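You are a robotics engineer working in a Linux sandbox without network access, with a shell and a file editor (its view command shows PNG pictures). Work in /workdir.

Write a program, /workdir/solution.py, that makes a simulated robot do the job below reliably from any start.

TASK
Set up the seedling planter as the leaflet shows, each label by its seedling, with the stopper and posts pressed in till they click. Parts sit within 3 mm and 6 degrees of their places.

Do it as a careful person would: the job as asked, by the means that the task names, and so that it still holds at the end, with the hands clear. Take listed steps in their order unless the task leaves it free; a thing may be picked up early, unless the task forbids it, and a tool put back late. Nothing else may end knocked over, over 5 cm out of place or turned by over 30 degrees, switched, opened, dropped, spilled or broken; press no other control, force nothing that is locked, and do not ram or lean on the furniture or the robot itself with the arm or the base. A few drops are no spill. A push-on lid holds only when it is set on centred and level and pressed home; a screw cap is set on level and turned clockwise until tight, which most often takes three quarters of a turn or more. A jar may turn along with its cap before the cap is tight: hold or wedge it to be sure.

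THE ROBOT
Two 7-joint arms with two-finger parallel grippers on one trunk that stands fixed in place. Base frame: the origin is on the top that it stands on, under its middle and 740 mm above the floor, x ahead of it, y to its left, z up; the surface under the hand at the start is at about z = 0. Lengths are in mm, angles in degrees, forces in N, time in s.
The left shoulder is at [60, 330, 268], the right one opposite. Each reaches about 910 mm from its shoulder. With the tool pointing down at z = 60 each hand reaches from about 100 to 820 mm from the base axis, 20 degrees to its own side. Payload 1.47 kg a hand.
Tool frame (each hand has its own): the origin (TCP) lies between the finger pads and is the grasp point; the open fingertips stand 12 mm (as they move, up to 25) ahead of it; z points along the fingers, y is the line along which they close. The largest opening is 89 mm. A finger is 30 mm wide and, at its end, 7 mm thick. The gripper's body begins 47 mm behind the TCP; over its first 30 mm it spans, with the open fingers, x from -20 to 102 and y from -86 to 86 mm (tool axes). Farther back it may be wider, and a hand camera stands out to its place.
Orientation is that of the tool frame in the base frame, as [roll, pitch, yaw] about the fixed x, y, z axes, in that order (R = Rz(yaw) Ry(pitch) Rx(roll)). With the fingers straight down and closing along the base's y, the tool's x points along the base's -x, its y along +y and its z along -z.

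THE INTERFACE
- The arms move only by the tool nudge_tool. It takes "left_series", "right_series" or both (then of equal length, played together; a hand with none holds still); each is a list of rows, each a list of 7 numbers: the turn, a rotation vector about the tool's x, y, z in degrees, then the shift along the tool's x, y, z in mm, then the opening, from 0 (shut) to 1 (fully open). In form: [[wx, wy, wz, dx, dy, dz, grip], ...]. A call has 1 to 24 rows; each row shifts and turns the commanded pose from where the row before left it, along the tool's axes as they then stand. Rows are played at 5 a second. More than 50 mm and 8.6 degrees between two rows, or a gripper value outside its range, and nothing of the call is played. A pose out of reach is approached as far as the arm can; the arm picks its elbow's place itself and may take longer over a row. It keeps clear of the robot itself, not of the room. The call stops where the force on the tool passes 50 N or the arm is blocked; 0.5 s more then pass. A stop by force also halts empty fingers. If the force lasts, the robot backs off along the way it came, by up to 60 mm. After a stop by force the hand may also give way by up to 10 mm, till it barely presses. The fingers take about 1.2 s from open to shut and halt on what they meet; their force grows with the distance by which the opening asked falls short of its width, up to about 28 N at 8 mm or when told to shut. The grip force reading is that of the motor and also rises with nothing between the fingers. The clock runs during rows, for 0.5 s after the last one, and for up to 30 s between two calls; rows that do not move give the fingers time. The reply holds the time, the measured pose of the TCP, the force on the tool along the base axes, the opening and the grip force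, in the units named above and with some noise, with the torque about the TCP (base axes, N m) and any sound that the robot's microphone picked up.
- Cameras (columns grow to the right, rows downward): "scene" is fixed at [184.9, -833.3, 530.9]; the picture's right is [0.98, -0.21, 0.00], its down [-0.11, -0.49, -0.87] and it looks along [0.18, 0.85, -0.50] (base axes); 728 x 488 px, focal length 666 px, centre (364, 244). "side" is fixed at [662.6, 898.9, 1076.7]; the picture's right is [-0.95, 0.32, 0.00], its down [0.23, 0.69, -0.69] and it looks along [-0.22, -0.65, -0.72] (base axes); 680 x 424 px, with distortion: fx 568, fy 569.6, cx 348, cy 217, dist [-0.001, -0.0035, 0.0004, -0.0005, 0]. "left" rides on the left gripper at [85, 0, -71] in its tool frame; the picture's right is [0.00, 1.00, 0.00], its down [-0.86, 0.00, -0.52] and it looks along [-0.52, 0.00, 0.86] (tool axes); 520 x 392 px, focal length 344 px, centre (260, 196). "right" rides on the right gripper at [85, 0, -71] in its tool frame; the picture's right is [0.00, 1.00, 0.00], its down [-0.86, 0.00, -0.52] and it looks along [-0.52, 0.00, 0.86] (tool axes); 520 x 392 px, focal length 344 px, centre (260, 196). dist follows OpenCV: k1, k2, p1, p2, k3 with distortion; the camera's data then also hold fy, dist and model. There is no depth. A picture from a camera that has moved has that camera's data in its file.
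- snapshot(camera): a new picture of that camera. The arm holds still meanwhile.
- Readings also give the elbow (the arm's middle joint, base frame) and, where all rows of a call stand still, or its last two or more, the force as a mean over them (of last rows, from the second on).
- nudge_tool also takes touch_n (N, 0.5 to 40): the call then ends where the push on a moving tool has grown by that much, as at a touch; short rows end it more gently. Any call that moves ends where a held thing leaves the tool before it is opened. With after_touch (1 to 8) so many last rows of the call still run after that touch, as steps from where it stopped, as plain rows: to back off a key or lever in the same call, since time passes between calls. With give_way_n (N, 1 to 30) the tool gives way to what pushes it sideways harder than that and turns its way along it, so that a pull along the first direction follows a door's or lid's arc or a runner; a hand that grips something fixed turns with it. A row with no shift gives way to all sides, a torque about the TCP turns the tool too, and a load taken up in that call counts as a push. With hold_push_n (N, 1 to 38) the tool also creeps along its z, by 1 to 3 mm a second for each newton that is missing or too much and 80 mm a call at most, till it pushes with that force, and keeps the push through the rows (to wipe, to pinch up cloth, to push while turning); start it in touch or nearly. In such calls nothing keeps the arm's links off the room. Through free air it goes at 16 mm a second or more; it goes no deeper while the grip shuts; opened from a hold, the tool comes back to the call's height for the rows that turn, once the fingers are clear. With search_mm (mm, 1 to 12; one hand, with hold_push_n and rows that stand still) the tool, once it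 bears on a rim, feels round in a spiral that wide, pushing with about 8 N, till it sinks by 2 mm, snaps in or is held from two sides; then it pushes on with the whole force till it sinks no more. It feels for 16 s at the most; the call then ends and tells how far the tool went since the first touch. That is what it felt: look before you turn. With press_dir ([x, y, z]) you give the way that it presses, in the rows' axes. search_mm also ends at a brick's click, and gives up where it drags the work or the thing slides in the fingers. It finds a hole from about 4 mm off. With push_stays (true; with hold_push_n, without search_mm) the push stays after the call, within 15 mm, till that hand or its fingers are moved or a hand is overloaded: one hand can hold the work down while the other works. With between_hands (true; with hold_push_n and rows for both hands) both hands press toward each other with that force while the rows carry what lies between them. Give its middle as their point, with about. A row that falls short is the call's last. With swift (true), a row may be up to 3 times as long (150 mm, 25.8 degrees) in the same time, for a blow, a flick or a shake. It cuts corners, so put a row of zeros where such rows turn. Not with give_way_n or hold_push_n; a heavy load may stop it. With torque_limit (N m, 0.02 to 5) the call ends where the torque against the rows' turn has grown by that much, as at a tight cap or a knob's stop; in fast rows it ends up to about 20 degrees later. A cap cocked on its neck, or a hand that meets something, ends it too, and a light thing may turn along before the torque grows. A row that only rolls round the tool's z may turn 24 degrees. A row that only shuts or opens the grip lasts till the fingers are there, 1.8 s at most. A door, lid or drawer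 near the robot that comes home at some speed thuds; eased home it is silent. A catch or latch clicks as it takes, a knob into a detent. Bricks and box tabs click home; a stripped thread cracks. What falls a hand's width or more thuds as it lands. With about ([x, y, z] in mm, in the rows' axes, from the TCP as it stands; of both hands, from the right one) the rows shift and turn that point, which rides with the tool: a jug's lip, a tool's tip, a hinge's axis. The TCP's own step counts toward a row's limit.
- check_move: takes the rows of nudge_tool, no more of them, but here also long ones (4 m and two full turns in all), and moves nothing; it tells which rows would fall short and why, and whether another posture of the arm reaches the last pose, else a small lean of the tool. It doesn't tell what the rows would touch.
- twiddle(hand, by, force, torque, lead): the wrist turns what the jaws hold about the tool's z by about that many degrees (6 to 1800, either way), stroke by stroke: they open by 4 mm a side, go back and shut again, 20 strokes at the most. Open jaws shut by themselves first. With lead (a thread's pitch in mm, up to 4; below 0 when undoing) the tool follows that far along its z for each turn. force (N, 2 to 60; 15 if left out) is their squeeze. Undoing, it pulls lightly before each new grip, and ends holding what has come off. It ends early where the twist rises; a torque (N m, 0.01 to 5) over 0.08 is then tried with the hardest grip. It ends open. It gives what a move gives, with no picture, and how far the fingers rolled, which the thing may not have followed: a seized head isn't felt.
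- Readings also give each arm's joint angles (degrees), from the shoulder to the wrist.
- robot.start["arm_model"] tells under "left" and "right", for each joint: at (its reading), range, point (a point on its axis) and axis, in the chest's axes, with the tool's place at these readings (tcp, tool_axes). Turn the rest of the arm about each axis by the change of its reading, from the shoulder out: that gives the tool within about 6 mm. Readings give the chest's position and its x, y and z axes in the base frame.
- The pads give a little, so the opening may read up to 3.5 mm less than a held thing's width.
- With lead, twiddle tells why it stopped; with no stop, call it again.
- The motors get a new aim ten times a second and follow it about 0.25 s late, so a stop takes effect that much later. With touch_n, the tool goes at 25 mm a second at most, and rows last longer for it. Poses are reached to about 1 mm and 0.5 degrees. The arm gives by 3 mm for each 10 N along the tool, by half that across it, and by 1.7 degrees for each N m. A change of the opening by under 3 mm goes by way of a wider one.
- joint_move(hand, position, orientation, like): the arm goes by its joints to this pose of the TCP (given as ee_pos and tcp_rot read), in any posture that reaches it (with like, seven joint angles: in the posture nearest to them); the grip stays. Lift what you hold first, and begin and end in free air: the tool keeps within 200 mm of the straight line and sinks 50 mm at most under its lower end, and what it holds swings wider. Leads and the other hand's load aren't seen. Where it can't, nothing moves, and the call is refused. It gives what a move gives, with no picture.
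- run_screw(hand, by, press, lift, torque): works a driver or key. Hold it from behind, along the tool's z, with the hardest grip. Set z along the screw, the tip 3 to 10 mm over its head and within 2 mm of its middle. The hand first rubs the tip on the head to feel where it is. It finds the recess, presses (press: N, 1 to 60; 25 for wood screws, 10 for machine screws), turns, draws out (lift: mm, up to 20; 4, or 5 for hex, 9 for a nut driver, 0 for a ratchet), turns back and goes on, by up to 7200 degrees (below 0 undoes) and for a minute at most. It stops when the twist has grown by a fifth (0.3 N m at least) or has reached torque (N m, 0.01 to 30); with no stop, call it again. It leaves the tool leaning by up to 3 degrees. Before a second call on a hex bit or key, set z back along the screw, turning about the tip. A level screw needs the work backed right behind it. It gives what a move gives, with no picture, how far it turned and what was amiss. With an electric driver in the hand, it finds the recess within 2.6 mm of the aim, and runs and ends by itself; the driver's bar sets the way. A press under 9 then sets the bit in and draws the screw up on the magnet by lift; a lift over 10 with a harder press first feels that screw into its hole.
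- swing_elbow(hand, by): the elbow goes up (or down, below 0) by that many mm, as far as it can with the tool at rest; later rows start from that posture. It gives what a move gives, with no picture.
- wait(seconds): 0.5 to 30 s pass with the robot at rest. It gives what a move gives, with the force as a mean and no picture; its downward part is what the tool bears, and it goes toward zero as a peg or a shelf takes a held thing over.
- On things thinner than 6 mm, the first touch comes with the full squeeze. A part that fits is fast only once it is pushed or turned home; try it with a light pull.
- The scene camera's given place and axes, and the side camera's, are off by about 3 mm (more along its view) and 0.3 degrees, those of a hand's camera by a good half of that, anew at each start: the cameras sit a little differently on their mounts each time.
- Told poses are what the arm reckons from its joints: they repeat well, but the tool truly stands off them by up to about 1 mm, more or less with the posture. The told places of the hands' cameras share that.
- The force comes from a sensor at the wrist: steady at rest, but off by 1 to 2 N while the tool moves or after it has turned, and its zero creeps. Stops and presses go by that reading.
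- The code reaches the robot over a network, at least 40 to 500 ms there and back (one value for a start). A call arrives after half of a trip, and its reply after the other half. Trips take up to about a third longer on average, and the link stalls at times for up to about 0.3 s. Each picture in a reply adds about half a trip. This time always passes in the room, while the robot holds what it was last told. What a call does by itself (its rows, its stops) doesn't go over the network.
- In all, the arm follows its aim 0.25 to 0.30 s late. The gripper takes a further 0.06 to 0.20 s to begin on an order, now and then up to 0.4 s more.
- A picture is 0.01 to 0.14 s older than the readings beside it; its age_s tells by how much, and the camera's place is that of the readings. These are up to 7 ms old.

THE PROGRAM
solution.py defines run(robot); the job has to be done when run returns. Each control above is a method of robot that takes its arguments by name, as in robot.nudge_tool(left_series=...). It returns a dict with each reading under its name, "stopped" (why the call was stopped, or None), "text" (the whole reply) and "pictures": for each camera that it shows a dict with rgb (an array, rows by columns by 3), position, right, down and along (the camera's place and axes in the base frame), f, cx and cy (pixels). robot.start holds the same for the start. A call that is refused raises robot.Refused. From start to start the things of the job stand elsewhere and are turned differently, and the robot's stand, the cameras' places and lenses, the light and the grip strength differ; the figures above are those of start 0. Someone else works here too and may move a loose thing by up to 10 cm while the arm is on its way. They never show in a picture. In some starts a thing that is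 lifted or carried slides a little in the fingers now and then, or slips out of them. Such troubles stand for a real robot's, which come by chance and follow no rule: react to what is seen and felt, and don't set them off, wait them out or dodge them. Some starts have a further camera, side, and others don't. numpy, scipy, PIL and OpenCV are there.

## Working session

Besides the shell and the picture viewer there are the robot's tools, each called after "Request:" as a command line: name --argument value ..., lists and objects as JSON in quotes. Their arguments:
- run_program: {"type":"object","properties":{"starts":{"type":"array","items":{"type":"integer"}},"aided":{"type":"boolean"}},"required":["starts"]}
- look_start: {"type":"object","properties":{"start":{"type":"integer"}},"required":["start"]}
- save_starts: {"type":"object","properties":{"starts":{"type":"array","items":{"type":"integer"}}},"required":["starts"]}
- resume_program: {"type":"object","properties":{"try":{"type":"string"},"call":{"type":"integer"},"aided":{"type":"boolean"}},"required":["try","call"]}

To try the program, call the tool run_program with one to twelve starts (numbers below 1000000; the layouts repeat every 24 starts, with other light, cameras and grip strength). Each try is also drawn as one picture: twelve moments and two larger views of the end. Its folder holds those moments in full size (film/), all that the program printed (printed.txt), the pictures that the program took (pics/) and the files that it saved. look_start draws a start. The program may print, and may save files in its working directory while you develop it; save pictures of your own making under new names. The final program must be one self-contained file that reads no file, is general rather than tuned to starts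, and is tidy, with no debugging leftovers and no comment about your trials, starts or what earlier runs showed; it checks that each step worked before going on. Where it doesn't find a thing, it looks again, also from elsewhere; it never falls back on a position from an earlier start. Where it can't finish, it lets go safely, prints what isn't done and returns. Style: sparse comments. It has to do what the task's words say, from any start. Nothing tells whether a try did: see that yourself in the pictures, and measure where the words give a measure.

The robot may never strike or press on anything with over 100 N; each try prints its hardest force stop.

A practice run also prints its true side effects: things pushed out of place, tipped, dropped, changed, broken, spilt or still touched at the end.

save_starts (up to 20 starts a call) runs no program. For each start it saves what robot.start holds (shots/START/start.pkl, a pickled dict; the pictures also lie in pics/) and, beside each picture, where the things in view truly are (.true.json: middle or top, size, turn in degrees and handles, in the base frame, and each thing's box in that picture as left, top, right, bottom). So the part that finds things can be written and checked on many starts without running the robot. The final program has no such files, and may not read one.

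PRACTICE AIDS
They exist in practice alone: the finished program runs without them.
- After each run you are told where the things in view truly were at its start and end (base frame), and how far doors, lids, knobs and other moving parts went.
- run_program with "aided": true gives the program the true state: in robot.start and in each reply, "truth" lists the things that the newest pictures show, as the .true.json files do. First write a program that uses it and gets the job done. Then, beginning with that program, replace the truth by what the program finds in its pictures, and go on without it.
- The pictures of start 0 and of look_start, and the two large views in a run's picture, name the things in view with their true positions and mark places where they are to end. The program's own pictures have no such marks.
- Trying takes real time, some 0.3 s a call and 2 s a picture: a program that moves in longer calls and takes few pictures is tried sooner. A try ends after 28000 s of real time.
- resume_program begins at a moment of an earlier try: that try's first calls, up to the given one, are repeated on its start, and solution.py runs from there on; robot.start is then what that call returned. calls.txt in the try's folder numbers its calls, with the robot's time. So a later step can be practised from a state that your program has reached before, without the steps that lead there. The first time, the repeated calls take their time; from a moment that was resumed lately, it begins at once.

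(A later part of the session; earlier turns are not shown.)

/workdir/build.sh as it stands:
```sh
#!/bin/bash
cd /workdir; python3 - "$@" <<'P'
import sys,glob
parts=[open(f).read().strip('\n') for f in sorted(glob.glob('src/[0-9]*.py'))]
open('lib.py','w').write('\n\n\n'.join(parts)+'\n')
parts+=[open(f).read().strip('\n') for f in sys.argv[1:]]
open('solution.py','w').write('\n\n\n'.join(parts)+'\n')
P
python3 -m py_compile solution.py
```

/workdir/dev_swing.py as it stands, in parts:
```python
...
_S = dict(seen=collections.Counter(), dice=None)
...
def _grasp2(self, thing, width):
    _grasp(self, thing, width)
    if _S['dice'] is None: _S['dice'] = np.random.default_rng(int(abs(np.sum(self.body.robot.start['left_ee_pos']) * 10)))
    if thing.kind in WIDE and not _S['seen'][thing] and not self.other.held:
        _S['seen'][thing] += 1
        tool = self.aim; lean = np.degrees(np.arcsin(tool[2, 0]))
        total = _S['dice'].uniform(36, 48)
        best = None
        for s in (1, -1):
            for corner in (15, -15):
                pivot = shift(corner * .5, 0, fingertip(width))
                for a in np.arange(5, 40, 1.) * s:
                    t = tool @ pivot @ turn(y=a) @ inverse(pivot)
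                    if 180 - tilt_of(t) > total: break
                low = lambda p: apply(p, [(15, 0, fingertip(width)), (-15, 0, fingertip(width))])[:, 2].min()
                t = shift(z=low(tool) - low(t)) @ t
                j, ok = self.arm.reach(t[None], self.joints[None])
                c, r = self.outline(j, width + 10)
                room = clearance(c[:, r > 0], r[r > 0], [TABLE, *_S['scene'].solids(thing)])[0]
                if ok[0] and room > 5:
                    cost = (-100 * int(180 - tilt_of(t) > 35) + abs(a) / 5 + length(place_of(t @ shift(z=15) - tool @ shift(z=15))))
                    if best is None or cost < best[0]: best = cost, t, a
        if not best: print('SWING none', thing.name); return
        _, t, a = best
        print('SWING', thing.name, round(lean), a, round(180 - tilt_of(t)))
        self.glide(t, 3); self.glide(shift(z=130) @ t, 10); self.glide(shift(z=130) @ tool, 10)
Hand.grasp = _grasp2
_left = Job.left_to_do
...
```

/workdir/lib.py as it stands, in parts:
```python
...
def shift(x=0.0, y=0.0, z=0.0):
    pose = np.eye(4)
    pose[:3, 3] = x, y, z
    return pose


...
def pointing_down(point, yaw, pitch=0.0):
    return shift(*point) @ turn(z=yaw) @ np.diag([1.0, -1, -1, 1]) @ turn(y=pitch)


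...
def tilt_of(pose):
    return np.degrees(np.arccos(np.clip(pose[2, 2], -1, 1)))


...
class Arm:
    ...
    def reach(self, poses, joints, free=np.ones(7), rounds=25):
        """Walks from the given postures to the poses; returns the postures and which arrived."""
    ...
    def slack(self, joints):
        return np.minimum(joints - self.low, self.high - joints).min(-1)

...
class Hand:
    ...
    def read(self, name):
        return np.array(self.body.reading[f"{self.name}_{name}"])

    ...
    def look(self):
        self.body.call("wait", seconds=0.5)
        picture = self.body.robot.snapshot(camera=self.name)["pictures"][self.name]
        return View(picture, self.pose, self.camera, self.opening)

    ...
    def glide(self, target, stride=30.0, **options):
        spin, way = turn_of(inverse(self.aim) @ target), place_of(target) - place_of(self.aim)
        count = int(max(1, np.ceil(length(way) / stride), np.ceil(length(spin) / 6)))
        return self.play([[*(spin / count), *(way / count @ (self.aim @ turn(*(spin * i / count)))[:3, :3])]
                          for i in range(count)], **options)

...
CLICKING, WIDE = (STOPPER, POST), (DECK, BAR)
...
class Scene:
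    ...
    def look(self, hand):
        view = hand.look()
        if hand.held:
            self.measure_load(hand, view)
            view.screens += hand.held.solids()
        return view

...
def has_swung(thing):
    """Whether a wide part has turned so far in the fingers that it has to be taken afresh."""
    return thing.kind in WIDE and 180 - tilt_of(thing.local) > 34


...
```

```bash
cd /workdir && sed -n '/SWING deck/,/deck is in place/p' runs/025_start136/printed.txt | grep -av "# .* wait\|^PIC" | cut -c1-230 | head -50; echo; sed -n '275,293p' runs/025_start193/printed.txt | grep -av "# .* wait\|^PIC" | cut -c1-200
```

```text
SWING deck 0 -39.0 39
  # 209.2 nudge l 7x[ -0.  -39.   -0.   12.1  -0.   -7.6] g0  -> [455.4, 267.5, 40.1] [-179.8, 38.6, -91.7] F[-0.5, 0.1, 0.7] T[-0.23, -0.01, -0.04] o13.9/28.2  
  # 212.7 nudge l 14x[   0.     0.     0.   -81.7   -0.2 -101.1] g0  -> [455.2, 267.3, 169.6] [-179.9, 38.9, -91.7] F[-0.7, 0.0, -1.2] T[-0.05, -0.03, -0.08] o13.9/27.2  
  # 214.8 nudge l 7x[  0.   39.    0.  -11.3   0.    8.7] g0  -> [455.7, 281.6, 165.7] [179.8, 0.0, -91.9] F[0.1, 0.4, -1.8] T[-0.03, 0.06, 0.0] o13.9/27.9  
  # 216.5 nudge l 5x[  0.  -0.  -0.   0.   0. -20.] g0  -> [455.7, 281.0, 185.4] [179.8, 0.2, -92.0] F[0.4, 0.3, -1.7] T[-0.02, 0.12, -0.01] o13.9/28.1  
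  # 217.4 nudge l 1x[-0.  -0.   0.  -0.   0.2 14.6] g0  -> [455.4, 281.4, 171.1] [179.8, 0.2, -91.9] F[0.3, -0.2, -1.6] T[0.05, 0.08, -0.01] o13.9/27.7  
  # 219.0 joint l [294.7 203.5 172.3]  -> [294.8, 203.1, 173.1] [-179.3, 0.3, -92.4] F[3.8, 1.0, 0.6] T[0.24, -0.28, -0.33] o14.5/27.7 [ 29. -39.  -0. 160.  -1.  59. -63.] 
FIT 19 fitted DECK [19] 0.6 [0.3 0.2 0.3] [ 0.1  0.  -0. ] 0.06 3
FIT 20 fitted DECK [19] 2 [ 1.1 -0.1  6.6] [ 0.4  3.3 -0.1] 0.11 6
FIT 21 fitted DECK [19] 2 [ 0.4 -0.1  7.2] [ 0.1 -1.5 -0.1] 0.09 5
FIT 22 fitted DECK [19] 2 [ 1.3 -0.1  6.1] [ 0. -4. -0.] 0.07 4
FIT 23 fitted DECK [19] 2 [-0.8 -0.   4.3] [ 0.2  2.2 -0.1] 0.06 3
FIT 24 fitted DECK [19] 2 [-0.5 -0.   2. ] [ 0.1  2.9 -0.1] 0.06 3
FIT 25 fitted DECK [19] 2 [ 2.3 -0.2  3.6] [-0.1  4.7  0. ] 0.11 6
FIT 26 fitted DECK [19] 2 [ 1.  -0.1  6.8] [ 0.2  9.1 -0.2] 0.11 6
FIT 27 fitted DECK [19] 2 [ 1.1 -0.1  6.6] [ 0.4  3.3 -0.1] 0.11 6
FIT 28 fitted DECK [19] 2 [-0.1  0.  -1.9] [-0.   2.4 -0.1] 0.11 6
FIT 29 fitted DECK [19] 2 [-1.   1.  -1.4] [-0.4  9.9 -0.2] 0.09 6
FIT 30 fitted DECK [19] 2 [ 3.3 -0.   6.3] [-0.4 -2.2 -0.5] 0.14 10
FIT 31 fitted DECK [19] 2 [-1.   0.6  7.8] [-0.1  9.   0.6] 0.46 36
FIT 32 fitted DECK [19] 2 [0.3 0.8 7.5] [0.1 2.7 0.4] 0.43 34
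FIT 33 fitted DECK [19] 2 [0.1 0.3 6.1] [ 0.3 -2.7  0.6] 0.43 35
FIT 34 measure TROUGH [19] 2 [-0.  -0.2 -0. ] [-0. -0.  0.] 0.0 0
Setting the deck: it or its place has shifted.
  # 222.4 nudge l 4x[  0.   -0.   -0.   -0.2  -0.4 -30. ] g0  -> [294.7, 203.8, 202.6] [180.0, -0.2, -91.8] F[0.0, 0.2, -1.5] T[-0.02, 0.04, -0.01] o13.9/28.0  
  # 223.9 nudge l 4x[ -0.    0.    0.    0.1   0.  -30. ] g0  -> [295.3, 203.4, 232.3] [180.0, -0.2, -91.8] F[0.5, 0.4, -1.7] T[-0.05, 0.12, 0.0] o13.9/27.9  
  # 226.6 joint l [462.7  90.5 331.2]  -> [462.8, 90.0, 330.9] [-180.0, 0.2, -90.1] F[0.4, 0.6, -1.7] T[-0.08, 0.11, -0.01] o13.9/28.0 [ 29.  -2.   2. 102.  -0.  80. -59.] 
FIT 35 fitted DECK [20] 0.6 [-0.4 -0.3  0.6] [-0.1 -0.   0. ] 0.62 49
FIT 36 fitted DECK [20] 2 [-0.9 -0.3  1.3] [-0.  -0.1  0. ] 0.65 51
  # 231.3 joint l [275.8 363.6 331.2]  -> [275.5, 363.6, 331.2] [-179.9, 0.1, 59.9] F[0.5, 0.5, -1.7] T[-0.11, 0.04, 0.0] o13.9/28.4 [-10. -52.   0. 140.   0.  92.  50.] 
FIT 37 fitted DECK [21] 0.6 [-0.6 -0.3  0.8] [-0.1 -0.   0. ] 0.61 48
FIT 38 fitted DECK [21] 2 [-1.  -0.3  1.4] [-0.1 -0.1  0. ] 0.66 52
FIT 39 measure TROUGH [20, 21] 2 [ 1.5 -1.2 -0.2] [-0.  -0.  -0.5] 0.1 12
FIT 40 measure TROUGH [20, 21] 8 [ 4.2 -7.3 -0.1] [ 0.  -0.   1.7] 0.1 12
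Setting the deck: the trough is not where it was.
  # 233.8 nudge r 1x[0. 0. 0. 0. 0. 0.] g89  -> [69.9, -719.7, 440.4] [-179.7, 0.0, -88.0] F[0.2, -0.5, -1.3] T[0.08, 0.03, 0.01] o88.7/0.1  
  # 235.6 joint l [257.3 553.8 402. ]  -> [256.9, 553.8, 401.5] [-179.9, 0.0, 73.7] F[0.3, 0.5, -1.2] T[-0.11, 0.01, 0.0] o13.9/27.6 [-48. -32.  -0. 118.  -0.  95.  26.] 
  # 238.0 joint l [ 70.  720.  440.7]  -> [71.1, 719.4, 440.7] [180.0, 0.1, 87.8] F[0.2, -0.2, -1.9] T[0.0, -0.02, 0.0] o13.9/27.7 [-85. -13.  -3.  95.  -1.  98.   0.] 
  # 240.2 joint r [ 408.9 -637.4  423.5]  -> [410.3, -636.7, 423.8] [177.5, -1.5, -68.8] F[0.2, -0.2, -1.8] T[0.01, 0.04, 0.0] o88.7/0.3 [-45.   1.   5.  84.  -3.  95.  29.] 
  # 242.9 joint r [ 593.5 -273.9  390.7]  -> [593.2, -274.7, 390.5] [177.2, -4.8, -49.3] F[0.3, -0.5, -1.5] T[0.05, 0.04, 0.0] o88.7/0.1 [ 9. 14. -0. 73. -6. 93. 58.] 
  # 244.9 joint r [418.1 152.7 343.1]  -> [417.2, 152.1, 342.6] [-179.9, -8.0, -30.2] F[0.1, -0.1, -1.4] T[0.01, -0.03, 0.0] o88.7/0.0 [56. 27.  1. 63. -8. 90. 87.] 
  # 252.8 joint r [247.4 152.7 343.1]  -> [247.6, 152.5, 343.1] [-179.8, -8.0, -149.9] F[-0.1, -0.5, 0.4] T[0.07, -0.01, 0.0] o88.7/0.1 [  65.   14.    2.   79.    4.   93. -143.] 
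  # 257.1 joint r [283.4 287.3 343.1]  -> [283.4, 287.2, 342.7] [-179.8, -7.8, 119.9] F[0.0, -0.4, -0.8] T[0.09, 0.01, 0.01] o88.7/0.2 [ 68.  42.  -1.  40.   7.  94. -52.] 
SEARCH 41 trough [22, 23, 24] 1.45 [266. 198.  38.] 110 0
FIT 43 review BAR [22, 23, 24] 1 [-1.   1.1 -0. ] [ 0.   0.  -0.4] 0.03 7
SEARCH 44 light bar [22, 23, 24] 1.5 [175. 217.  10.] 111 0 ([174.0, 218.0, 10.0], 111.0, 0)
  # 266.3 joint r [ 595.1 -162.2  416.5]  -> [595.7, -161.1, 416.4] [-178.0, -5.2, 50.5] F[0.2, -0.6, -1.1] T[0.11, 0.02, 0.01] o88.7/0.1 [ 16.  19.  -0.  62.   5.  96. -35.] 
  # 268.9 joint r [ 422.1 -585.3  450.5]  -> [422.9, -584.1, 449.9] [-178.3, -2.2, -18.8] F[0.1, -0.7, -1.6] T[0.11, 0.0, 0.01] o88.7/0.1 [-24.  -4. -11.  84.   2.  98. -17.] 
  # 271.9 joint r [  70.  -649.9  440.2]  -> [70.2, -650.2, 440.0] [-180.0, 0.1, -87.9] F[0.2, -0.6, -1.2] T[0.09, 0.03, 0.01] o88.7/0.1 [-91. -26.   2. 106.   1.  99.  -1.] 
  # 273.2 joint r [  70.  -720.   440.2]  -> [70.1, -720.3, 440.1] [-180.0, 0.1, -87.9] F[0.3, -0.6, -1.3] T[0.1, 0.04, 0.0] o88.7/0.0 [-90. -13.   1.  95.   0.  98.  -1.] 

FIT 58 measure TROUGH [29, 30] 2 [-0.5  0.3 -0.3] [ 0.  -0.  -0.2] 0.94 115
  # 343.9 nudge r 1x[0. 0. 0. 0. 0. 0.] g62  -> [432.0, 153.4, 331.0] [-180.0, 0.2, 30.0] F[-1.6, -1.2, -1.8] T[0.21, -0.27, 0.06] o62.1/0.0  
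  # 345.6 joint r [303.3 153.5 259.9]  -> [303.0, 153.4, 259.8] [179.7, 0.1, 58.9] F[-1.3, -1.0, -1.9] T[0.19, -0.21, 0.06] o62.1/0.0 [60. 13.  3. 96. -1. 72.  5.] 
  # 347.4 joint r [176.8  74.1 166.8]  -> [176.9, 74.1, 166.6] [-179.8, 0.0, 87.7] F[-1.3, -1.1, -1.1] T[0.19, -0.22, 0.04] o62.1/0.1 [ 64.  -5.  10. 133.   1.  52. -15.] 
FIT 59 measure BAR [31] 2 [0.3 0.3 0.1] [ 0.   0.  -0.1] 1.0 95
  # 350.7 nudge r 4x[-0.2 -0.1  0.2  0.4  0.4 73.3] g62  -> [177.6, 74.6, 92.9] [179.8, 0.1, 87.6] F[-1.7, -0.9, -1.3] T[0.16, -0.28, 0.03] o62.1/0.0  
  # 352.7 nudge r 6x[ 0. -0. -0.  0.  0. 30.] g62 {'touch_n': 5} -> [177.0, 74.4, 63.2] [179.8, 0.1, 87.6] F[-0.1, 0.1, 0.1] T[-0.03, -0.01, 0.0] o62.1/0.1  
FIT 60 measure BAR [32] 2 [-0.   0.   0.1] [ 0.  0. -0.] 1.0 68
  # 355.2 nudge r 1x[ 0.   0.   0.   0.  -0.   8.9] g62  -> [177.3, 74.6, 55.0] [179.8, 0.1, 87.7] F[0.4, 0.1, -0.5] T[-0.02, 0.06, 0.01] o62.1/0.1  
  # 357.5 nudge r 2x[-0.  0.  0.  0.  0.  8.] g62 {'touch_n': 5} -> [177.3, 74.0, 46.1] [179.8, 0.1, 87.6] F[0.1, 0.2, 0.5] T[-0.02, 0.01, 0.0] o62.1/0.0  
  # 359.3 nudge r 5x[-0.  0.  0.  0.  0. 18.] g62 {'touch_n': 3} -> [177.3, 74.0, 28.5] [179.8, 0.1, 87.7] F[0.0, 0.2, 0.1] T[-0.04, 0.0, 0.01] o62.1/0.1  
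  # 361.2 nudge r 1x[0. 0. 0. 0. 0. 0.] g0  -> [177.2, 74.0, 28.5] [179.8, 0.0, 87.7] F[0.1, 0.5, 0.7] T[-0.15, 0.03, 0.01] o44.2/25.7  
SWING light bar 0 39.0 39
```

View /workdir/runs/025_start136/film.png

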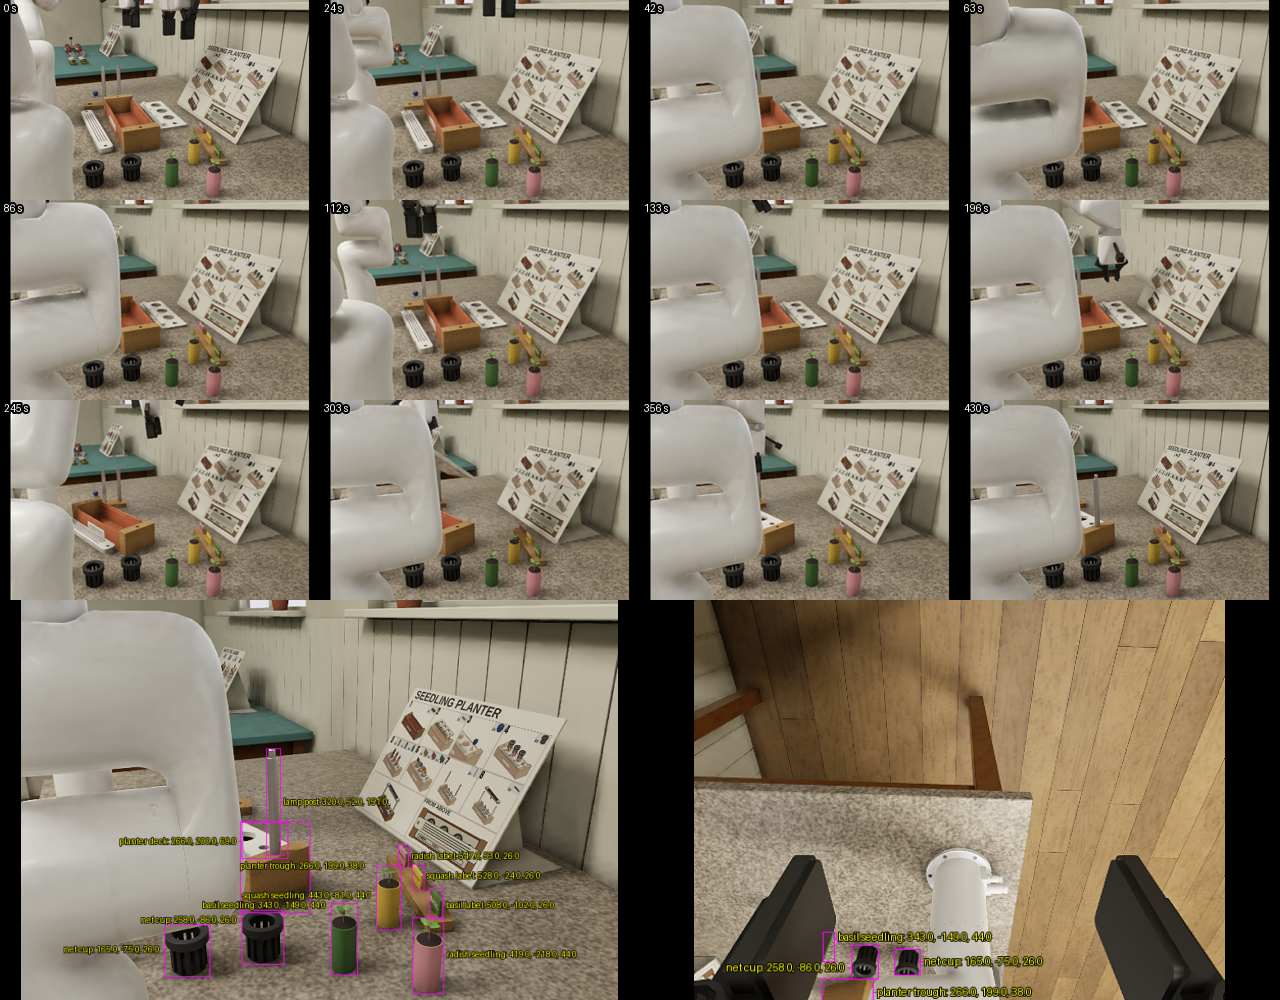

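```bash
cd /workdir && sed -n '/SWING deck/,/deck is in place/p' runs/025_start193/printed.txt | grep -av "# .* wait\|^PIC" | cut -c1-200 | head -30; echo;  sed -n '/SWING light/,$p' runs/025_start133/printed.txt | grep -av "# .* wait\|^PIC\| 1x\[" | cut -c1-200 | awk '!/fitted BAR/ || $(NF-1)>0.4' | head -60
```

```text
SWING deck -15 -28.0 43
  # 216.7 nudge l 5x[ -0.  -28.   -0.    7.6   0.   -4.3] g0  -> [269.9, 366.2, 38.6] [-180.0, 42.6, -1.4] F[0.3, -0.8, 0.3] T[0.03, -0.17, -0.09] o14.1/26.3  
  # 220.1 nudge l 13x[ -0.   -0.   -0.  -88.7   0.1 -95. ] g0  -> [271.3, 366.1, 169.2] [-179.9, 42.3, -1.5] F[2.9, 0.9, -3.0] T[0.01, -0.19, -0.17] o14.4/25.4  
  # 221.8 nudge l 5x[-0.3 27.3 -0.2 -8.   0.3  5.1] g0  -> [260.3, 365.8, 168.7] [179.9, 15.7, -1.0] F[0.0, -0.5, -1.4] T[0.02, 0.02, -0.03] o14.4/25.8  
  # 223.6 nudge l 5x[  0.   -0.    0.   -5.4   0.  -19.3] g0  -> [260.5, 365.9, 189.0] [179.7, 15.8, -1.1] F[-0.1, -0.2, -1.5] T[-0.01, -0.01, -0.02] o14.4/25.7  
  # 224.5 nudge l 1x[ 0.1  0.7  0.2  5.1 -0.4 13. ] g0  -> [262.0, 366.2, 174.9] [179.7, 15.4, -1.1] F[-0.3, -0.1, -1.6] T[-0.03, -0.02, -0.01] o14.4/26.3  
  # 226.7 joint l [297.1  97.4 174.7]  -> [296.7, 97.0, 174.5] [-180.0, 15.0, -93.0] F[-0.1, -0.3, -1.5] T[0.04, 0.03, -0.03] o14.1/26.0 [ 49. -14.   2. 140. -11.  66. -37.] 
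FIT 19 fitted DECK [19] 0.6 [-0.1 -0.1  0.1] [-0.5 -0.1 -0.4] 0.17 12
FIT 20 fitted DECK [19] 2 [-0.7  0.2  3.8] [-0.1  9.9 -0.1] 0.24 18
FIT 21 fitted DECK [19] 2 [-0.2 -0.1 -3.4] [ 0.  -3.5  0. ] 0.08 4
FIT 22 fitted DECK [19] 2 [ 1.5 -0.4 -3.2] [0.2 2.2 0.1] 0.11 6
FIT 23 fitted DECK [19] 2 [ 1.2 -0.5 -3.5] [ 0.  -2.1  0.1] 0.11 6
FIT 24 fitted DECK [19] 2 [ 1.3 -0.5 -2.9] [-0.1  2.2  0. ] 0.12 6
FIT 25 fitted DECK [19] 2 [-0.9 -0.3 -2.3] [-0.   3.   0.1] 0.14 8
FIT 26 fitted DECK [19] 2 [-3.4 -0.  -0.4] [0.  9.9 0. ] 0.17 12
FIT 27 fitted DECK [19] 2 [-0.7  0.2  3.8] [-0.1  9.9 -0.1] 0.24 18
FIT 28 fitted DECK [19] 2 [ 0.7  0.1 10.6] [-0.8  9.4  0.2] 0.45 36
FIT 29 fitted DECK [19] 2 [ 1.   0.2 10.4] [-0.7  3.6  0.2] 0.47 38
FIT 30 fitted DECK [19] 2 [2.5 0.2 7.1] [-0.6 -2.2  0.2] 0.37 30
FIT 31 fitted DECK [19] 2 [1.2 0.7 3.4] [-0.4 -5.6  0.3] 0.21 17
FIT 32 fitted DECK [19] 2 [0. 0. 0.] [ 0. -0.  0.] 0.0 0
FIT 33 fitted DECK [19] 2 [0. 0. 0.] [-0. -0.  0.] 0.0 0
FIT 34 measure TROUGH [19] 2 [ 0. -0. -0.] [-0.  0.  0.] 0.0 0
LOWER DECK left [0 0] [335.   97.4  58. ] tool [296.4  89.3 105.3]
  # 230.0 nudge l 3x[  0.6 -15.4  -0.   17.   -0.   23.8] g0  -> [297.0, 89.1, 146.4] [-179.4, 30.2, -93.1] F[-0.2, -0.3, -2.0] T[0.05, 0.01, -0.06] o14.1/25.6  
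  # 231.1 nudge l 2x[ 0.  -0.   0.   6.1  0.1 10.3] g0  -> [296.7, 89.4, 134.3] [-179.4, 30.2, -93.0] F[0.1, 0.1, -1.3] T[-0.05, 0.06, -0.02] o14.1/26.4  
  # 233.3 nudge l 1x[-0.1 -0.2 -0.1  1.1  0.2  1.7] g0  -> [296.7, 89.6, 132.7] [-179.3, 30.1, -93.1] F[0.3, -0.5, -1.4] T[0.03, 0.06, -0.01] o14.1/26.0  
  # 235.5 nudge l 1x[-0.1 -0.2 -0.1  1.4  0.1  1.5] g0  -> [296.6, 89.1, 130.9] [-179.6, 30.6, -92.7] F[-0.3, -0.5, -1.1] T[0.01, 0.01, -0.06] o14.1/25.7  
  # 237.6 nudge l 1x[0.1 0.1 0.1 1.  0.1 1.7] g0  -> [296.7, 89.0, 128.7] [-179.5, 30.6, -92.7] F[0.1, -0.6, -1.2] T[0.03, 0.06, -0.02] o14.1/25.9  
  # 239.8 nudge l 1x[0.1 0.1 0.1 0.9 0.2 1.8] g0  -> [295.8, 89.9, 126.4] [-179.1, 30.7, -92.9] F[-0.2, -0.3, -1.6] T[0.02, 0.03, -0.04] o14.1/26.1  

SWING light bar 0 -39.0 39
  # 473.7 nudge r 7x[  0.  -39.    0.   11.2  -0.   -7.6] g0  -> [140.5, 89.8, 33.3] [179.8, 37.0, 108.6] F[-0.4, -0.4, 2.1] T[0.43, 0.18, 0.06] o44.0/25.0  
  # 474.7 nudge r 13x[   0.1   -1.8   -0.2  -78.8   -0.7 -102.2] g0  -> [140.8, 89.5, 33.2] [179.8, 37.1, 108.6] F[-0.5, -0.7, 1.6] T[0.36, 0.1, 0.08] o44.0/24.4  ['right hand out of reach, approached
  # 478.0 nudge r 13x[   0.2   37.3   -0.1  -53.2   -0.9 -111.3] g0  -> [143.3, 78.1, 157.3] [-180.0, 0.3, 109.1] F[-0.3, -0.2, -1.6] T[0.04, -0.04, 0.0] o44.0/25.1  
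  # 479.8 nudge r 5x[ -0.   -0.    0.    0.1  -0.  -20. ] g0  -> [143.1, 78.0, 177.5] [-180.0, 0.3, 109.1] F[-0.3, -0.2, -1.4] T[0.03, -0.05, 0.0] o44.0/25.3  
  # 482.4 joint r [412.6   0.6 313.3]  -> [413.0, 1.1, 314.2] [-179.8, -0.7, 100.3] F[-1.3, 1.9, -2.0] T[0.5, 0.26, -0.17] o44.0/24.4 [ 57.   1. -14. 102.   1.  77. -58.] 
FIT 89 fitted BAR [45] 2 [ 0.1 -0.5  0.6] [ 0.   7.7 -0. ] 0.42 37
FIT 90 fitted BAR [45] 2 [-2.1 -0.3 -1.2] [0.2 3.  0. ] 0.86 77
FIT 91 fitted BAR [45] 2 [-0.4 -0.3 -2.2] [ 0.3 -2.9 -0. ] 0.8 72
FIT 92 measure TROUGH [45] 2 [-0.  0.  0.] [0. 0. 0.] 0.0 0
LOWER BAR right [0 0] [412.7   0.6 223.3] tool [411.1   9.7 246.8]
  # 486.4 nudge r 6x[ -0.4 -33.6  -0.2  15.9  -0.3  29.1] g0  -> [411.3, 8.2, 281.0] [179.7, 33.5, 100.3] F[0.1, -0.1, -1.3] T[0.08, 0.02, 0.0] o44.0/24.6  
  # 498.9 nudge r 9x[-0.1 -0.1 -0.1 11.7  0.  17.4] g0 {'touch_n': 4} -> [411.1, 9.2, 259.1] [179.9, 32.6, 100.3] F[0.2, 0.0, 1.0] T[-0.35, -0.06, 0.02] o44.0/24.4  ["stopped in row 4 (right hand): th
FIT 93 fitted BAR [46] 0.6 [-0.   0.   0.1] [-0.1 -0.2 -0.1] 0.84 77
FIT 94 fitted BAR [46] 2 [-0.9  0.   0.7] [-0.  -0.2 -0.1] 0.86 79
  # 502.7 nudge r 7x[ -0.    0.    0.   -6.8   0.  -10.7] g0 {'touch_n': 5} -> [411.2, 9.2, 272.4] [179.9, 31.9, 100.2] F[0.0, -0.1, -1.6] T[0.04, 0.0, 0.01] o44.0/24.8  
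FIT 95 fitted BAR [47] 0.6 [-0.   0.   0.1] [-0.1 -0.2 -0. ] 0.86 79
FIT 96 fitted BAR [47] 2 [-1.   0.   0.8] [-0.1 -0.2 -0. ] 0.85 78
  # 505.8 nudge r 4x[  0.   -0.    0.  -21.1   0.1 -34. ] g0  -> [411.0, 8.9, 311.5] [-180.0, 31.9, 100.3] F[0.0, 0.0, -2.4] T[-0.03, 0.0, 0.0] o44.0/24.8  
Setting the light bar: it does not go in.
  # 508.1 joint r [381.5 168.8 330.8]  -> [381.4, 169.1, 330.1] [-179.8, -0.1, 150.0] F[0.0, 0.5, -1.8] T[-0.07, 0.02, -0.01] o44.0/24.6 [ 55.  26.   3.  66.  -1.  89. -92.] 
FIT 97 fitted BAR [48] 0.6 [ 0.  -0.   0.1] [ 0.1 -0.2 -0.2] 0.84 77
FIT 98 fitted BAR [48] 2 [-0.5 -0.   0.5] [ 0.2 -0.2 -0.2] 0.84 77
  # 512.5 joint r [356.2 162.  330.8]  -> [356.3, 162.0, 330.7] [-179.8, -0.1, 60.0] F[0.3, 0.0, -2.1] T[0.0, 0.03, 0.01] o44.0/24.7 [59. 20. -0. 74.  0. 86. -1.] 
FIT 100 fitted BAR [49] 2 [-0.5 -0.   6.6] [-0.  -0.3 -0.2] 0.96 94
FIT 101 measure TROUGH [48, 49] 2 [ 1.  -4.9  0.2] [-0.  0.  0.] 0.72 29
  # 517.2 joint r [416.  -17.4 314.3]  -> [416.2, -17.7, 314.2] [180.0, 32.5, -79.5] F[0.5, 0.3, -1.2] T[-0.11, 0.05, 0.06] o44.0/24.6 [ 27. -10.   1. 120.  35.  64.  93.] 
FIT 102 fitted BAR [50] 0.6 [-0.1  0.   0.1] [ 0.  0. -0.] 0.94 92
FIT 103 fitted BAR [50] 2 [-1.3  0.   0.9] [-0.  0.  0.] 0.95 93
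FIT 104 measure TROUGH [50] 2 [ 0. -0.  0.] [ 0. -0.  0.] 0.0 0
LOWER BAR right [0 0] [413.8  -4.3 223.5] tool [416.1 -17.5 252.4]
  # 520.0 nudge r 2x[-0.   0.   0.1 14.2  0.1 22.7] g0  -> [416.0, -17.3, 287.6] [180.0, 32.4, -79.4] F[0.9, 0.0, -1.4] T[-0.04, 0.1, 0.08] o44.0/25.0  
  # 532.5 nudge r 9x[ 0.2  0.1 -0.  11.5 -0.2 17.6] g0 {'touch_n': 4} -> [416.5, -17.1, 264.6] [179.7, 32.6, -79.6] F[-0.6, -0.2, 0.2] T[-0.07, -0.07, -0.08] o44.0/24.7  ["stopped in row 4 (right hand
FIT 105 fitted BAR [51] 0.6 [-0.1  0.   0.1] [0. 0. 0.] 0.95 93
FIT 106 fitted BAR [51] 2 [-1.5  0.   1. ] [0.  0.1 0. ] 0.95 93
  # 536.2 nudge r 7x[ -0.   -0.   -0.   -6.9   0.1 -10.7] g0 {'touch_n': 5} -> [416.1, -17.2, 277.6] [179.8, 32.5, -79.6] F[0.1, -0.3, -1.7] T[0.02, 0.0, 0.0] o44.0/24.7  
FIT 107 fitted BAR [52] 0.6 [-0.1  0.   0.1] [ 0.1  0.  -0. ] 0.94 92
FIT 108 fitted BAR [52] 2 [-1.4  0.   1. ] [0.  0.1 0. ] 0.93 91
LOWER BAR right [-1.5  0. ] [413.8  -4.3 223.5] tool [416.1 -17.5 252.4]
  # 546.1 nudge r 10x[ 0.   0.   0.  13.4 -0.1 21.1] g0 {'touch_n': 4} -> [416.8, -15.8, 264.6] [-179.9, 32.6, -79.4] F[0.1, 0.7, 0.8] T[-0.16, 0.05, 0.05] o44.0/24.5  ["stopped in row 5 (right hand):
FIT 109 fitted BAR [53] 0.6 [-0.1 -0.   0.1] [0. 0. 0.] 0.95 93
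FIT 110 fitted BAR [53] 2 [-1.5 -0.   1. ] [ 0.1  0.1 -0. ] 0.96 94
  # 549.9 nudge r 7x[  0.   -0.   -0.   -6.8  -0.  -10.6] g0 {'touch_n': 5} -> [416.0, -15.7, 277.0] [-179.9, 32.5, -79.4] F[0.0, 0.1, -1.7] T[-0.03, 0.0, 0.0] o44.0/24.7  
FIT 111 fitted BAR [54] 0.6 [-0.1 -0.   0.1] [0. 0. 0.] 0.94 92
FIT 112 fitted BAR [54] 2 [-1.5 -0.   1. ] [0.  0.1 0. ] 0.94 92
LOWER BAR right [1.5 0. ] [413.8  -4.3 223.5] tool [416.1 -17.5 252.4]
  # 557.7 nudge r 11x[-0.   0.  -0.  14.5 -0.  22.8] g0 {'touch_n': 4} -> [416.9, -19.0, 264.3] [-179.9, 32.6, -79.3] F[-0.2, 0.0, -0.4] T[0.01, 0.04, 0.02] o44.0/24.3  ["stopped in row 6 (right hand)
FIT 113 fitted BAR [55] 0.6 [-0.1 -0.   0.1] [0.  0.1 0. ] 0.89 87
FIT 114 fitted BAR [55] 2 [-1.7 -0.   1.1] [0.  0.1 0. ] 0.91 89
  # 561.5 nudge r 7x[ -0.    0.    0.   -6.9  -0.  -10.7] g0 {'touch_n': 5} -> [416.3, -19.1, 276.8] [-179.9, 32.5, -79.4] F[-0.2, 0.3, -1.8] T[-0.05, -0.02, -0.02] o44.0/24.3  
FIT 115 fitted BAR [56] 0.6 [-0.2 -0.   0.1] [0.1 0.1 0. ] 0.89 87
FIT 116 fitted BAR [56] 2 [-1.7 -0.   1.1] [0.  0.1 0. ] 0.92 90
LOWER BAR right [ 0.  -1.1] [413.8  -4.3 223.5] tool [416.1 -17.6 252.3]
  # 575.2 nudge r 9x[ 0.2  0.3 -0.2 11.3  0.5 17.7] g0 {'touch_n': 4} -> [415.6, -17.5, 265.0] [179.6, 32.9, -80.1] F[-0.5, 0.1, -0.9] T[-0.16, -0.06, -0.06] o44.0/24.5  ["stopped in row 4 (right hand
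FIT 117 fitted BAR [57] 0.6 [-0.1 -0.   0.1] [-0.   0.3  0.1] 0.94 90
FIT 118 fitted BAR [57] 2 [-0.9 -0.   0.6] [-0.   0.3  0.1] 0.94 90
  # 579.0 nudge r 7x[  0.    0.   -0.   -6.9   0.1 -10.6] g0 {'touch_n': 5} -> [414.8, -17.2, 277.0] [179.9, 33.3, -79.8] F[0.3, 0.3, -1.9] T[-0.04, 0.03, 0.02] o44.0/24.7  
FIT 119 fitted BAR [58] 0.6 [-0.1 -0.   0.1] [-0.   0.3  0.1] 0.94 90
FIT 120 fitted BAR [58] 2 [-0.9 -0.   0.7] [-0.   0.3  0.1] 0.93 89
LOWER BAR right [0.  1.1] [413.8  -4.3 223.5] tool [416.  -17.5 252.3]
```

```bash
cd /workdir && python3 - <<'P'
s=open('dev_swing.py').read()
s=s.replace("uniform(36, 48)","uniform(28, 33)").replace("tilt_of(t) > 35","tilt_of(t) > 27")
s=s.replace("if ok[0] and room > 5:","j2, ok2 = self.arm.reach((shift(z=130) @ t)[None], j)\n                if ok[0] and ok2[0] and min(j[0][5], j2[0][5]) > 25 and self.arm.slack(j2[0]) > 3 and room > 5:")
s=s.replace("self.glide(shift(z=130) @ tool, 10)\n","self.glide(shift(z=130) @ tool, 10); _S['scene'].look(self)\n")
s+='''def has_swung(thing): return thing.kind in WIDE and 180 - tilt_of(thing.local) > 20 and _S['seen'][thing] == 1
_cp = clear_places
def clear_places(hand, solids, footprints):
    _S['seen'][hand.held] += 1
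    only = _S['dice'].random() < .6
    print('ASIDE hanging only' if only else 'ASIDE any')
    if not only:
        yield from _cp(hand, solids, footprints); return
    rests, taken = hand.held.kind.rests, hand.held.taken_from
    hand.held.kind.rests, hand.held.taken_from = (), pointing_down([0, 0, 0], 0, 0) @ hand.held.local
    out = list(itertools.islice((p for p in _cp(hand, solids, footprints) if p[2] == 20), 10))
    hand.held.kind.rests, hand.held.taken_from = rests, taken
    yield from out
'''
open('dev_swing.py','w').write(s)
P
./build.sh dev_log.py dev_swing.py && echo ok
```

```text
ok
```

Request:
run_program --starts '[193,130,133,136]' --aided true

```text
start 193: the program ran to its end; ended at 781 s after 455 calls; force stops 0; side effects: none; picture: runs/026_start193/film.png
truly, at the start (base frame, mm): planter trough middle [335.0, 97.0, 38.0], turned -93.0 degrees; planter deck middle [260.0, 404.0, 11.0], turned -1.0 degrees; net cup middle [462.0, -43.0, 26.0], turned 104.0 degrees; basil seedling middle [362.0, -228.0, 44.0], turned 126.0 degrees; basil label middle [545.0, -284.0, 26.0], turned -61.0 degrees; net cup middle [459.0, 53.0, 26.0], turned -58.0 degrees; radish seedling middle [390.0, -303.0, 44.0], turned 160.0 degrees; radish label middle [468.0, -144.0, 26.0], turned -61.0 degrees; net cup middle [151.0, -187.0, 26.0], turned 167.0 degrees; squash seedling middle [235.0, -168.0, 44.0], turned -125.0 degrees; squash label middle [506.0, -214.0, 26.0], turned -61.0 degrees; grow light bar middle [177.0, 74.0, 10.0], turned -92.0 degrees; filler stopper middle [238.0, 537.0, 12.0], turned 47.0 degrees; lamp post middle [395.0, 525.0, 95.0], turned -106.0 degrees; lamp post middle [458.0, 508.0, 95.0], turned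 -106.0 degrees; label holder middle [506.0, -214.0, 9.0], turned -61.0 degrees
truly, at the end (base frame, mm): planter trough middle [394.0, -313.0, 38.0], turned -97.0 degrees; planter deck middle [394.0, -314.0, 69.0], turned -97.0 degrees; net cup middle [488.0, -62.0, 26.0], turned 177.0 degrees; basil seedling middle [358.0, -498.0, 44.0], turned -135.0 degrees; basil label middle [580.0, -330.0, 26.0], turned -60.0 degrees; net cup middle [459.0, 53.0, 26.0], turned -58.0 degrees; radish seedling middle [393.0, -502.0, 44.0], turned -41.0 degrees; radish label middle [498.0, -192.0, 26.0], turned -59.0 degrees; net cup middle [151.0, -187.0, 26.0], turned 167.0 degrees; squash seedling middle [235.0, -167.0, 44.0], turned -126.0 degrees; squash label middle [539.0, -261.0, 26.0], turned -59.0 degrees; grow light bar middle [406.0, -433.0, 81.0], turned -174.0 degrees; filler stopper middle [238.0, 537.0, 12.0], turned 47.0 degrees; lamp post middle [412.0, -157.0, 151.0], turned -141.0 degrees; lamp post middle [376.0, -469.0, 151.0], turned -157.0 degrees

start 130: the program ran to its end; ended at 552 s after 336 calls; force stops 0; side effects: none; picture: runs/026_start130/film.png
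truly, at the start (base frame, mm): planter trough middle [329.0, 104.0, 38.0], turned 91.0 degrees; planter deck middle [486.0, 59.0, 11.0], turned 94.0 degrees; net cup middle [114.0, 0.0, 26.0], turned 160.0 degrees; basil seedling middle [276.0, -237.0, 44.0], turned 88.0 degrees; basil label middle [438.0, -300.0, 26.0], turned -90.0 degrees; net cup middle [586.0, -144.0, 26.0], turned -40.0 degrees; radish seedling middle [274.0, -378.0, 44.0], turned -97.0 degrees; radish label middle [438.0, -140.0, 26.0], turned -90.0 degrees; net cup middle [206.0, -170.0, 26.0], turned 90.0 degrees; squash seedling middle [355.0, -183.0, 44.0], turned 39.0 degrees; squash label middle [438.0, -220.0, 26.0], turned -90.0 degrees; grow light bar middle [210.0, 70.0, 10.0], turned -87.0 degrees; filler stopper middle [300.0, 535.0, 12.0], turned -4.0 degrees; lamp post middle [202.0, 455.0, 95.0], turned -101.0 degrees; lamp post middle [265.0, 443.0, 95.0], turned -101.0 degrees; label holder middle [438.0, -220.0, 9.0], turned -90.0 degrees
truly, at the end (base frame, mm): planter trough middle [329.0, 104.0, 38.0], turned 91.0 degrees; planter deck middle [328.0, 104.0, 69.0], turned 91.0 degrees; net cup middle [114.0, 0.0, 26.0], turned 160.0 degrees; basil seedling middle [276.0, -237.0, 44.0], turned 88.0 degrees; basil label middle [438.0, -300.0, 26.0], turned -90.0 degrees; net cup middle [586.0, -144.0, 26.0], turned -40.0 degrees; radish seedling middle [274.0, -378.0, 44.0], turned -97.0 degrees; radish label middle [438.0, -140.0, 26.0], turned -90.0 degrees; net cup middle [206.0, -170.0, 26.0], turned 90.0 degrees; squash seedling middle [355.0, -183.0, 44.0], turned 39.0 degrees; squash label middle [438.0, -220.0, 26.0], turned -90.0 degrees; grow light bar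 middle [329.0, 104.0, 233.0], turned -89.0 degrees; filler stopper middle [300.0, 535.0, 12.0], turned -4.0 degrees; lamp post middle [333.0, -53.0, 151.0], turned -164.0 degrees; lamp post middle [325.0, 261.0, 151.0], turned -104.0 degrees

start 133: the program ran to its end; ended at 837 s after 508 calls; force stops 0; side effects: none; picture: runs/026_start133/film.png
truly, at the start (base frame, mm): planter trough middle [410.0, 13.0, 38.0], turned 100.0 degrees; planter deck middle [428.0, 275.0, 11.0], turned -2.0 degrees; net cup middle [329.0, -311.0, 26.0], turned -20.0 degrees; basil seedling middle [169.0, -315.0, 44.0], turned -24.0 degrees; basil label middle [461.0, -387.0, 26.0], turned -95.0 degrees; net cup middle [169.0, -228.0, 26.0], turned 82.0 degrees; radish seedling middle [345.0, -412.0, 44.0], turned 162.0 degrees; radish label middle [476.0, -227.0, 26.0], turned -95.0 degrees; net cup middle [242.0, -378.0, 26.0], turned -105.0 degrees; squash seedling middle [254.0, -287.0, 44.0], turned 5.0 degrees; squash label middle [468.0, -307.0, 26.0], turned -95.0 degrees; grow light bar middle [145.0, 77.0, 10.0], turned -71.0 degrees; filler stopper middle [263.0, 456.0, 12.0], turned 82.0 degrees; lamp post middle [439.0, 422.0, 95.0], turned -98.0 degrees; lamp post middle [503.0, 413.0, 95.0], turned -98.0 degrees; leaflet middle [643.0, -118.0, 133.0], turned -97.0 degrees
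truly, at the end (base frame, mm): planter trough middle [412.0, 5.0, 38.0], turned 101.0 degrees; planter deck middle [413.0, 5.0, 69.0], turned 101.0 degrees; net cup middle [329.0, -311.0, 26.0], turned -20.0 degrees; basil seedling middle [169.0, -315.0, 44.0], turned -24.0 degrees; basil label middle [461.0, -387.0, 26.0], turned -95.0 degrees; net cup middle [169.0, -228.0, 26.0], turned 82.0 degrees; radish seedling middle [345.0, -412.0, 44.0], turned 162.0 degrees; radish label middle [476.0, -227.0, 26.0], turned -95.0 degrees; net cup middle [242.0, -378.0, 26.0], turned -105.0 degrees; squash seedling middle [254.0, -287.0, 44.0], turned 5.0 degrees; squash label middle [468.0, -307.0, 26.0], turned -95.0 degrees; grow light bar middle [412.0, 5.0, 233.0], turned -79.0 degrees; filler stopper middle [263.0, 456.0, 12.0], turned 82.0 degrees; lamp post middle [442.0, -149.0, 151.0], turned -120.0 degrees; lamp post middle [382.0, 159.0, 151.0], turned -94.0 degrees

start 136: the program ran to its end; ended at 736 s after 431 calls; force stops 0; side effects: none; picture: runs/026_start136/film.png
truly, at the start (base frame, mm): planter trough middle [332.0, 203.0, 38.0], turned -92.0 degrees; planter deck middle [493.0, 280.0, 11.0], turned -92.0 degrees; net cup middle [258.0, -86.0, 26.0], turned -56.0 degrees; basil seedling middle [343.0, -149.0, 44.0], turned -170.0 degrees; basil label middle [508.0, -102.0, 26.0], turned -104.0 degrees; net cup middle [165.0, -75.0, 26.0], turned -162.0 degrees; radish seedling middle [419.0, -218.0, 44.0], turned 110.0 degrees; radish label middle [547.0, 53.0, 26.0], turned -104.0 degrees; net cup middle [86.0, 105.0, 26.0], turned 108.0 degrees; squash seedling middle [443.0, -81.0, 44.0], turned -69.0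 degrees; squash label middle [528.0, -24.0, 26.0], turned -104.0 degrees; grow light bar middle [217.0, 232.0, 10.0], turned 93.0 degrees; filler stopper middle [288.0, 639.0, 12.0], turned -179.0 degrees; lamp post middle [301.0, 464.0, 95.0], turned -99.0 degrees; lamp post middle [365.0, 454.0, 95.0], turned -99.0 degrees; label holder middle [528.0, -24.0, 9.0], turned -104.0 degrees
truly, at the end (base frame, mm): planter trough middle [333.0, 203.0, 38.0], turned -92.0 degrees; planter deck middle [333.0, 203.0, 69.0], turned -92.0 degrees; net cup middle [258.0, -86.0, 26.0], turned -56.0 degrees; basil seedling middle [343.0, -149.0, 44.0], turned -170.0 degrees; basil label middle [508.0, -102.0, 26.0], turned -104.0 degrees; net cup middle [165.0, -68.0, 26.0], turned -160.0 degrees; radish seedling middle [419.0, -218.0, 44.0], turned 110.0 degrees; radish label middle [547.0, 53.0, 26.0], turned -104.0 degrees; net cup middle [86.0, 105.0, 26.0], turned 108.0 degrees; squash seedling middle [443.0, -81.0, 44.0], turned -69.0 degrees; squash label middle [528.0, -24.0, 26.0], turned -104.0 degrees; grow light bar middle [333.0, 203.0, 233.0], turned 88.0 degrees; filler stopper middle [288.0, 639.0, 12.0], turned -179.0 degrees; lamp post middle [338.0, 360.0, 151.0], turned -121.0 degrees; lamp post middle [328.0, 46.0, 151.0], turned -152.0 degrees
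```

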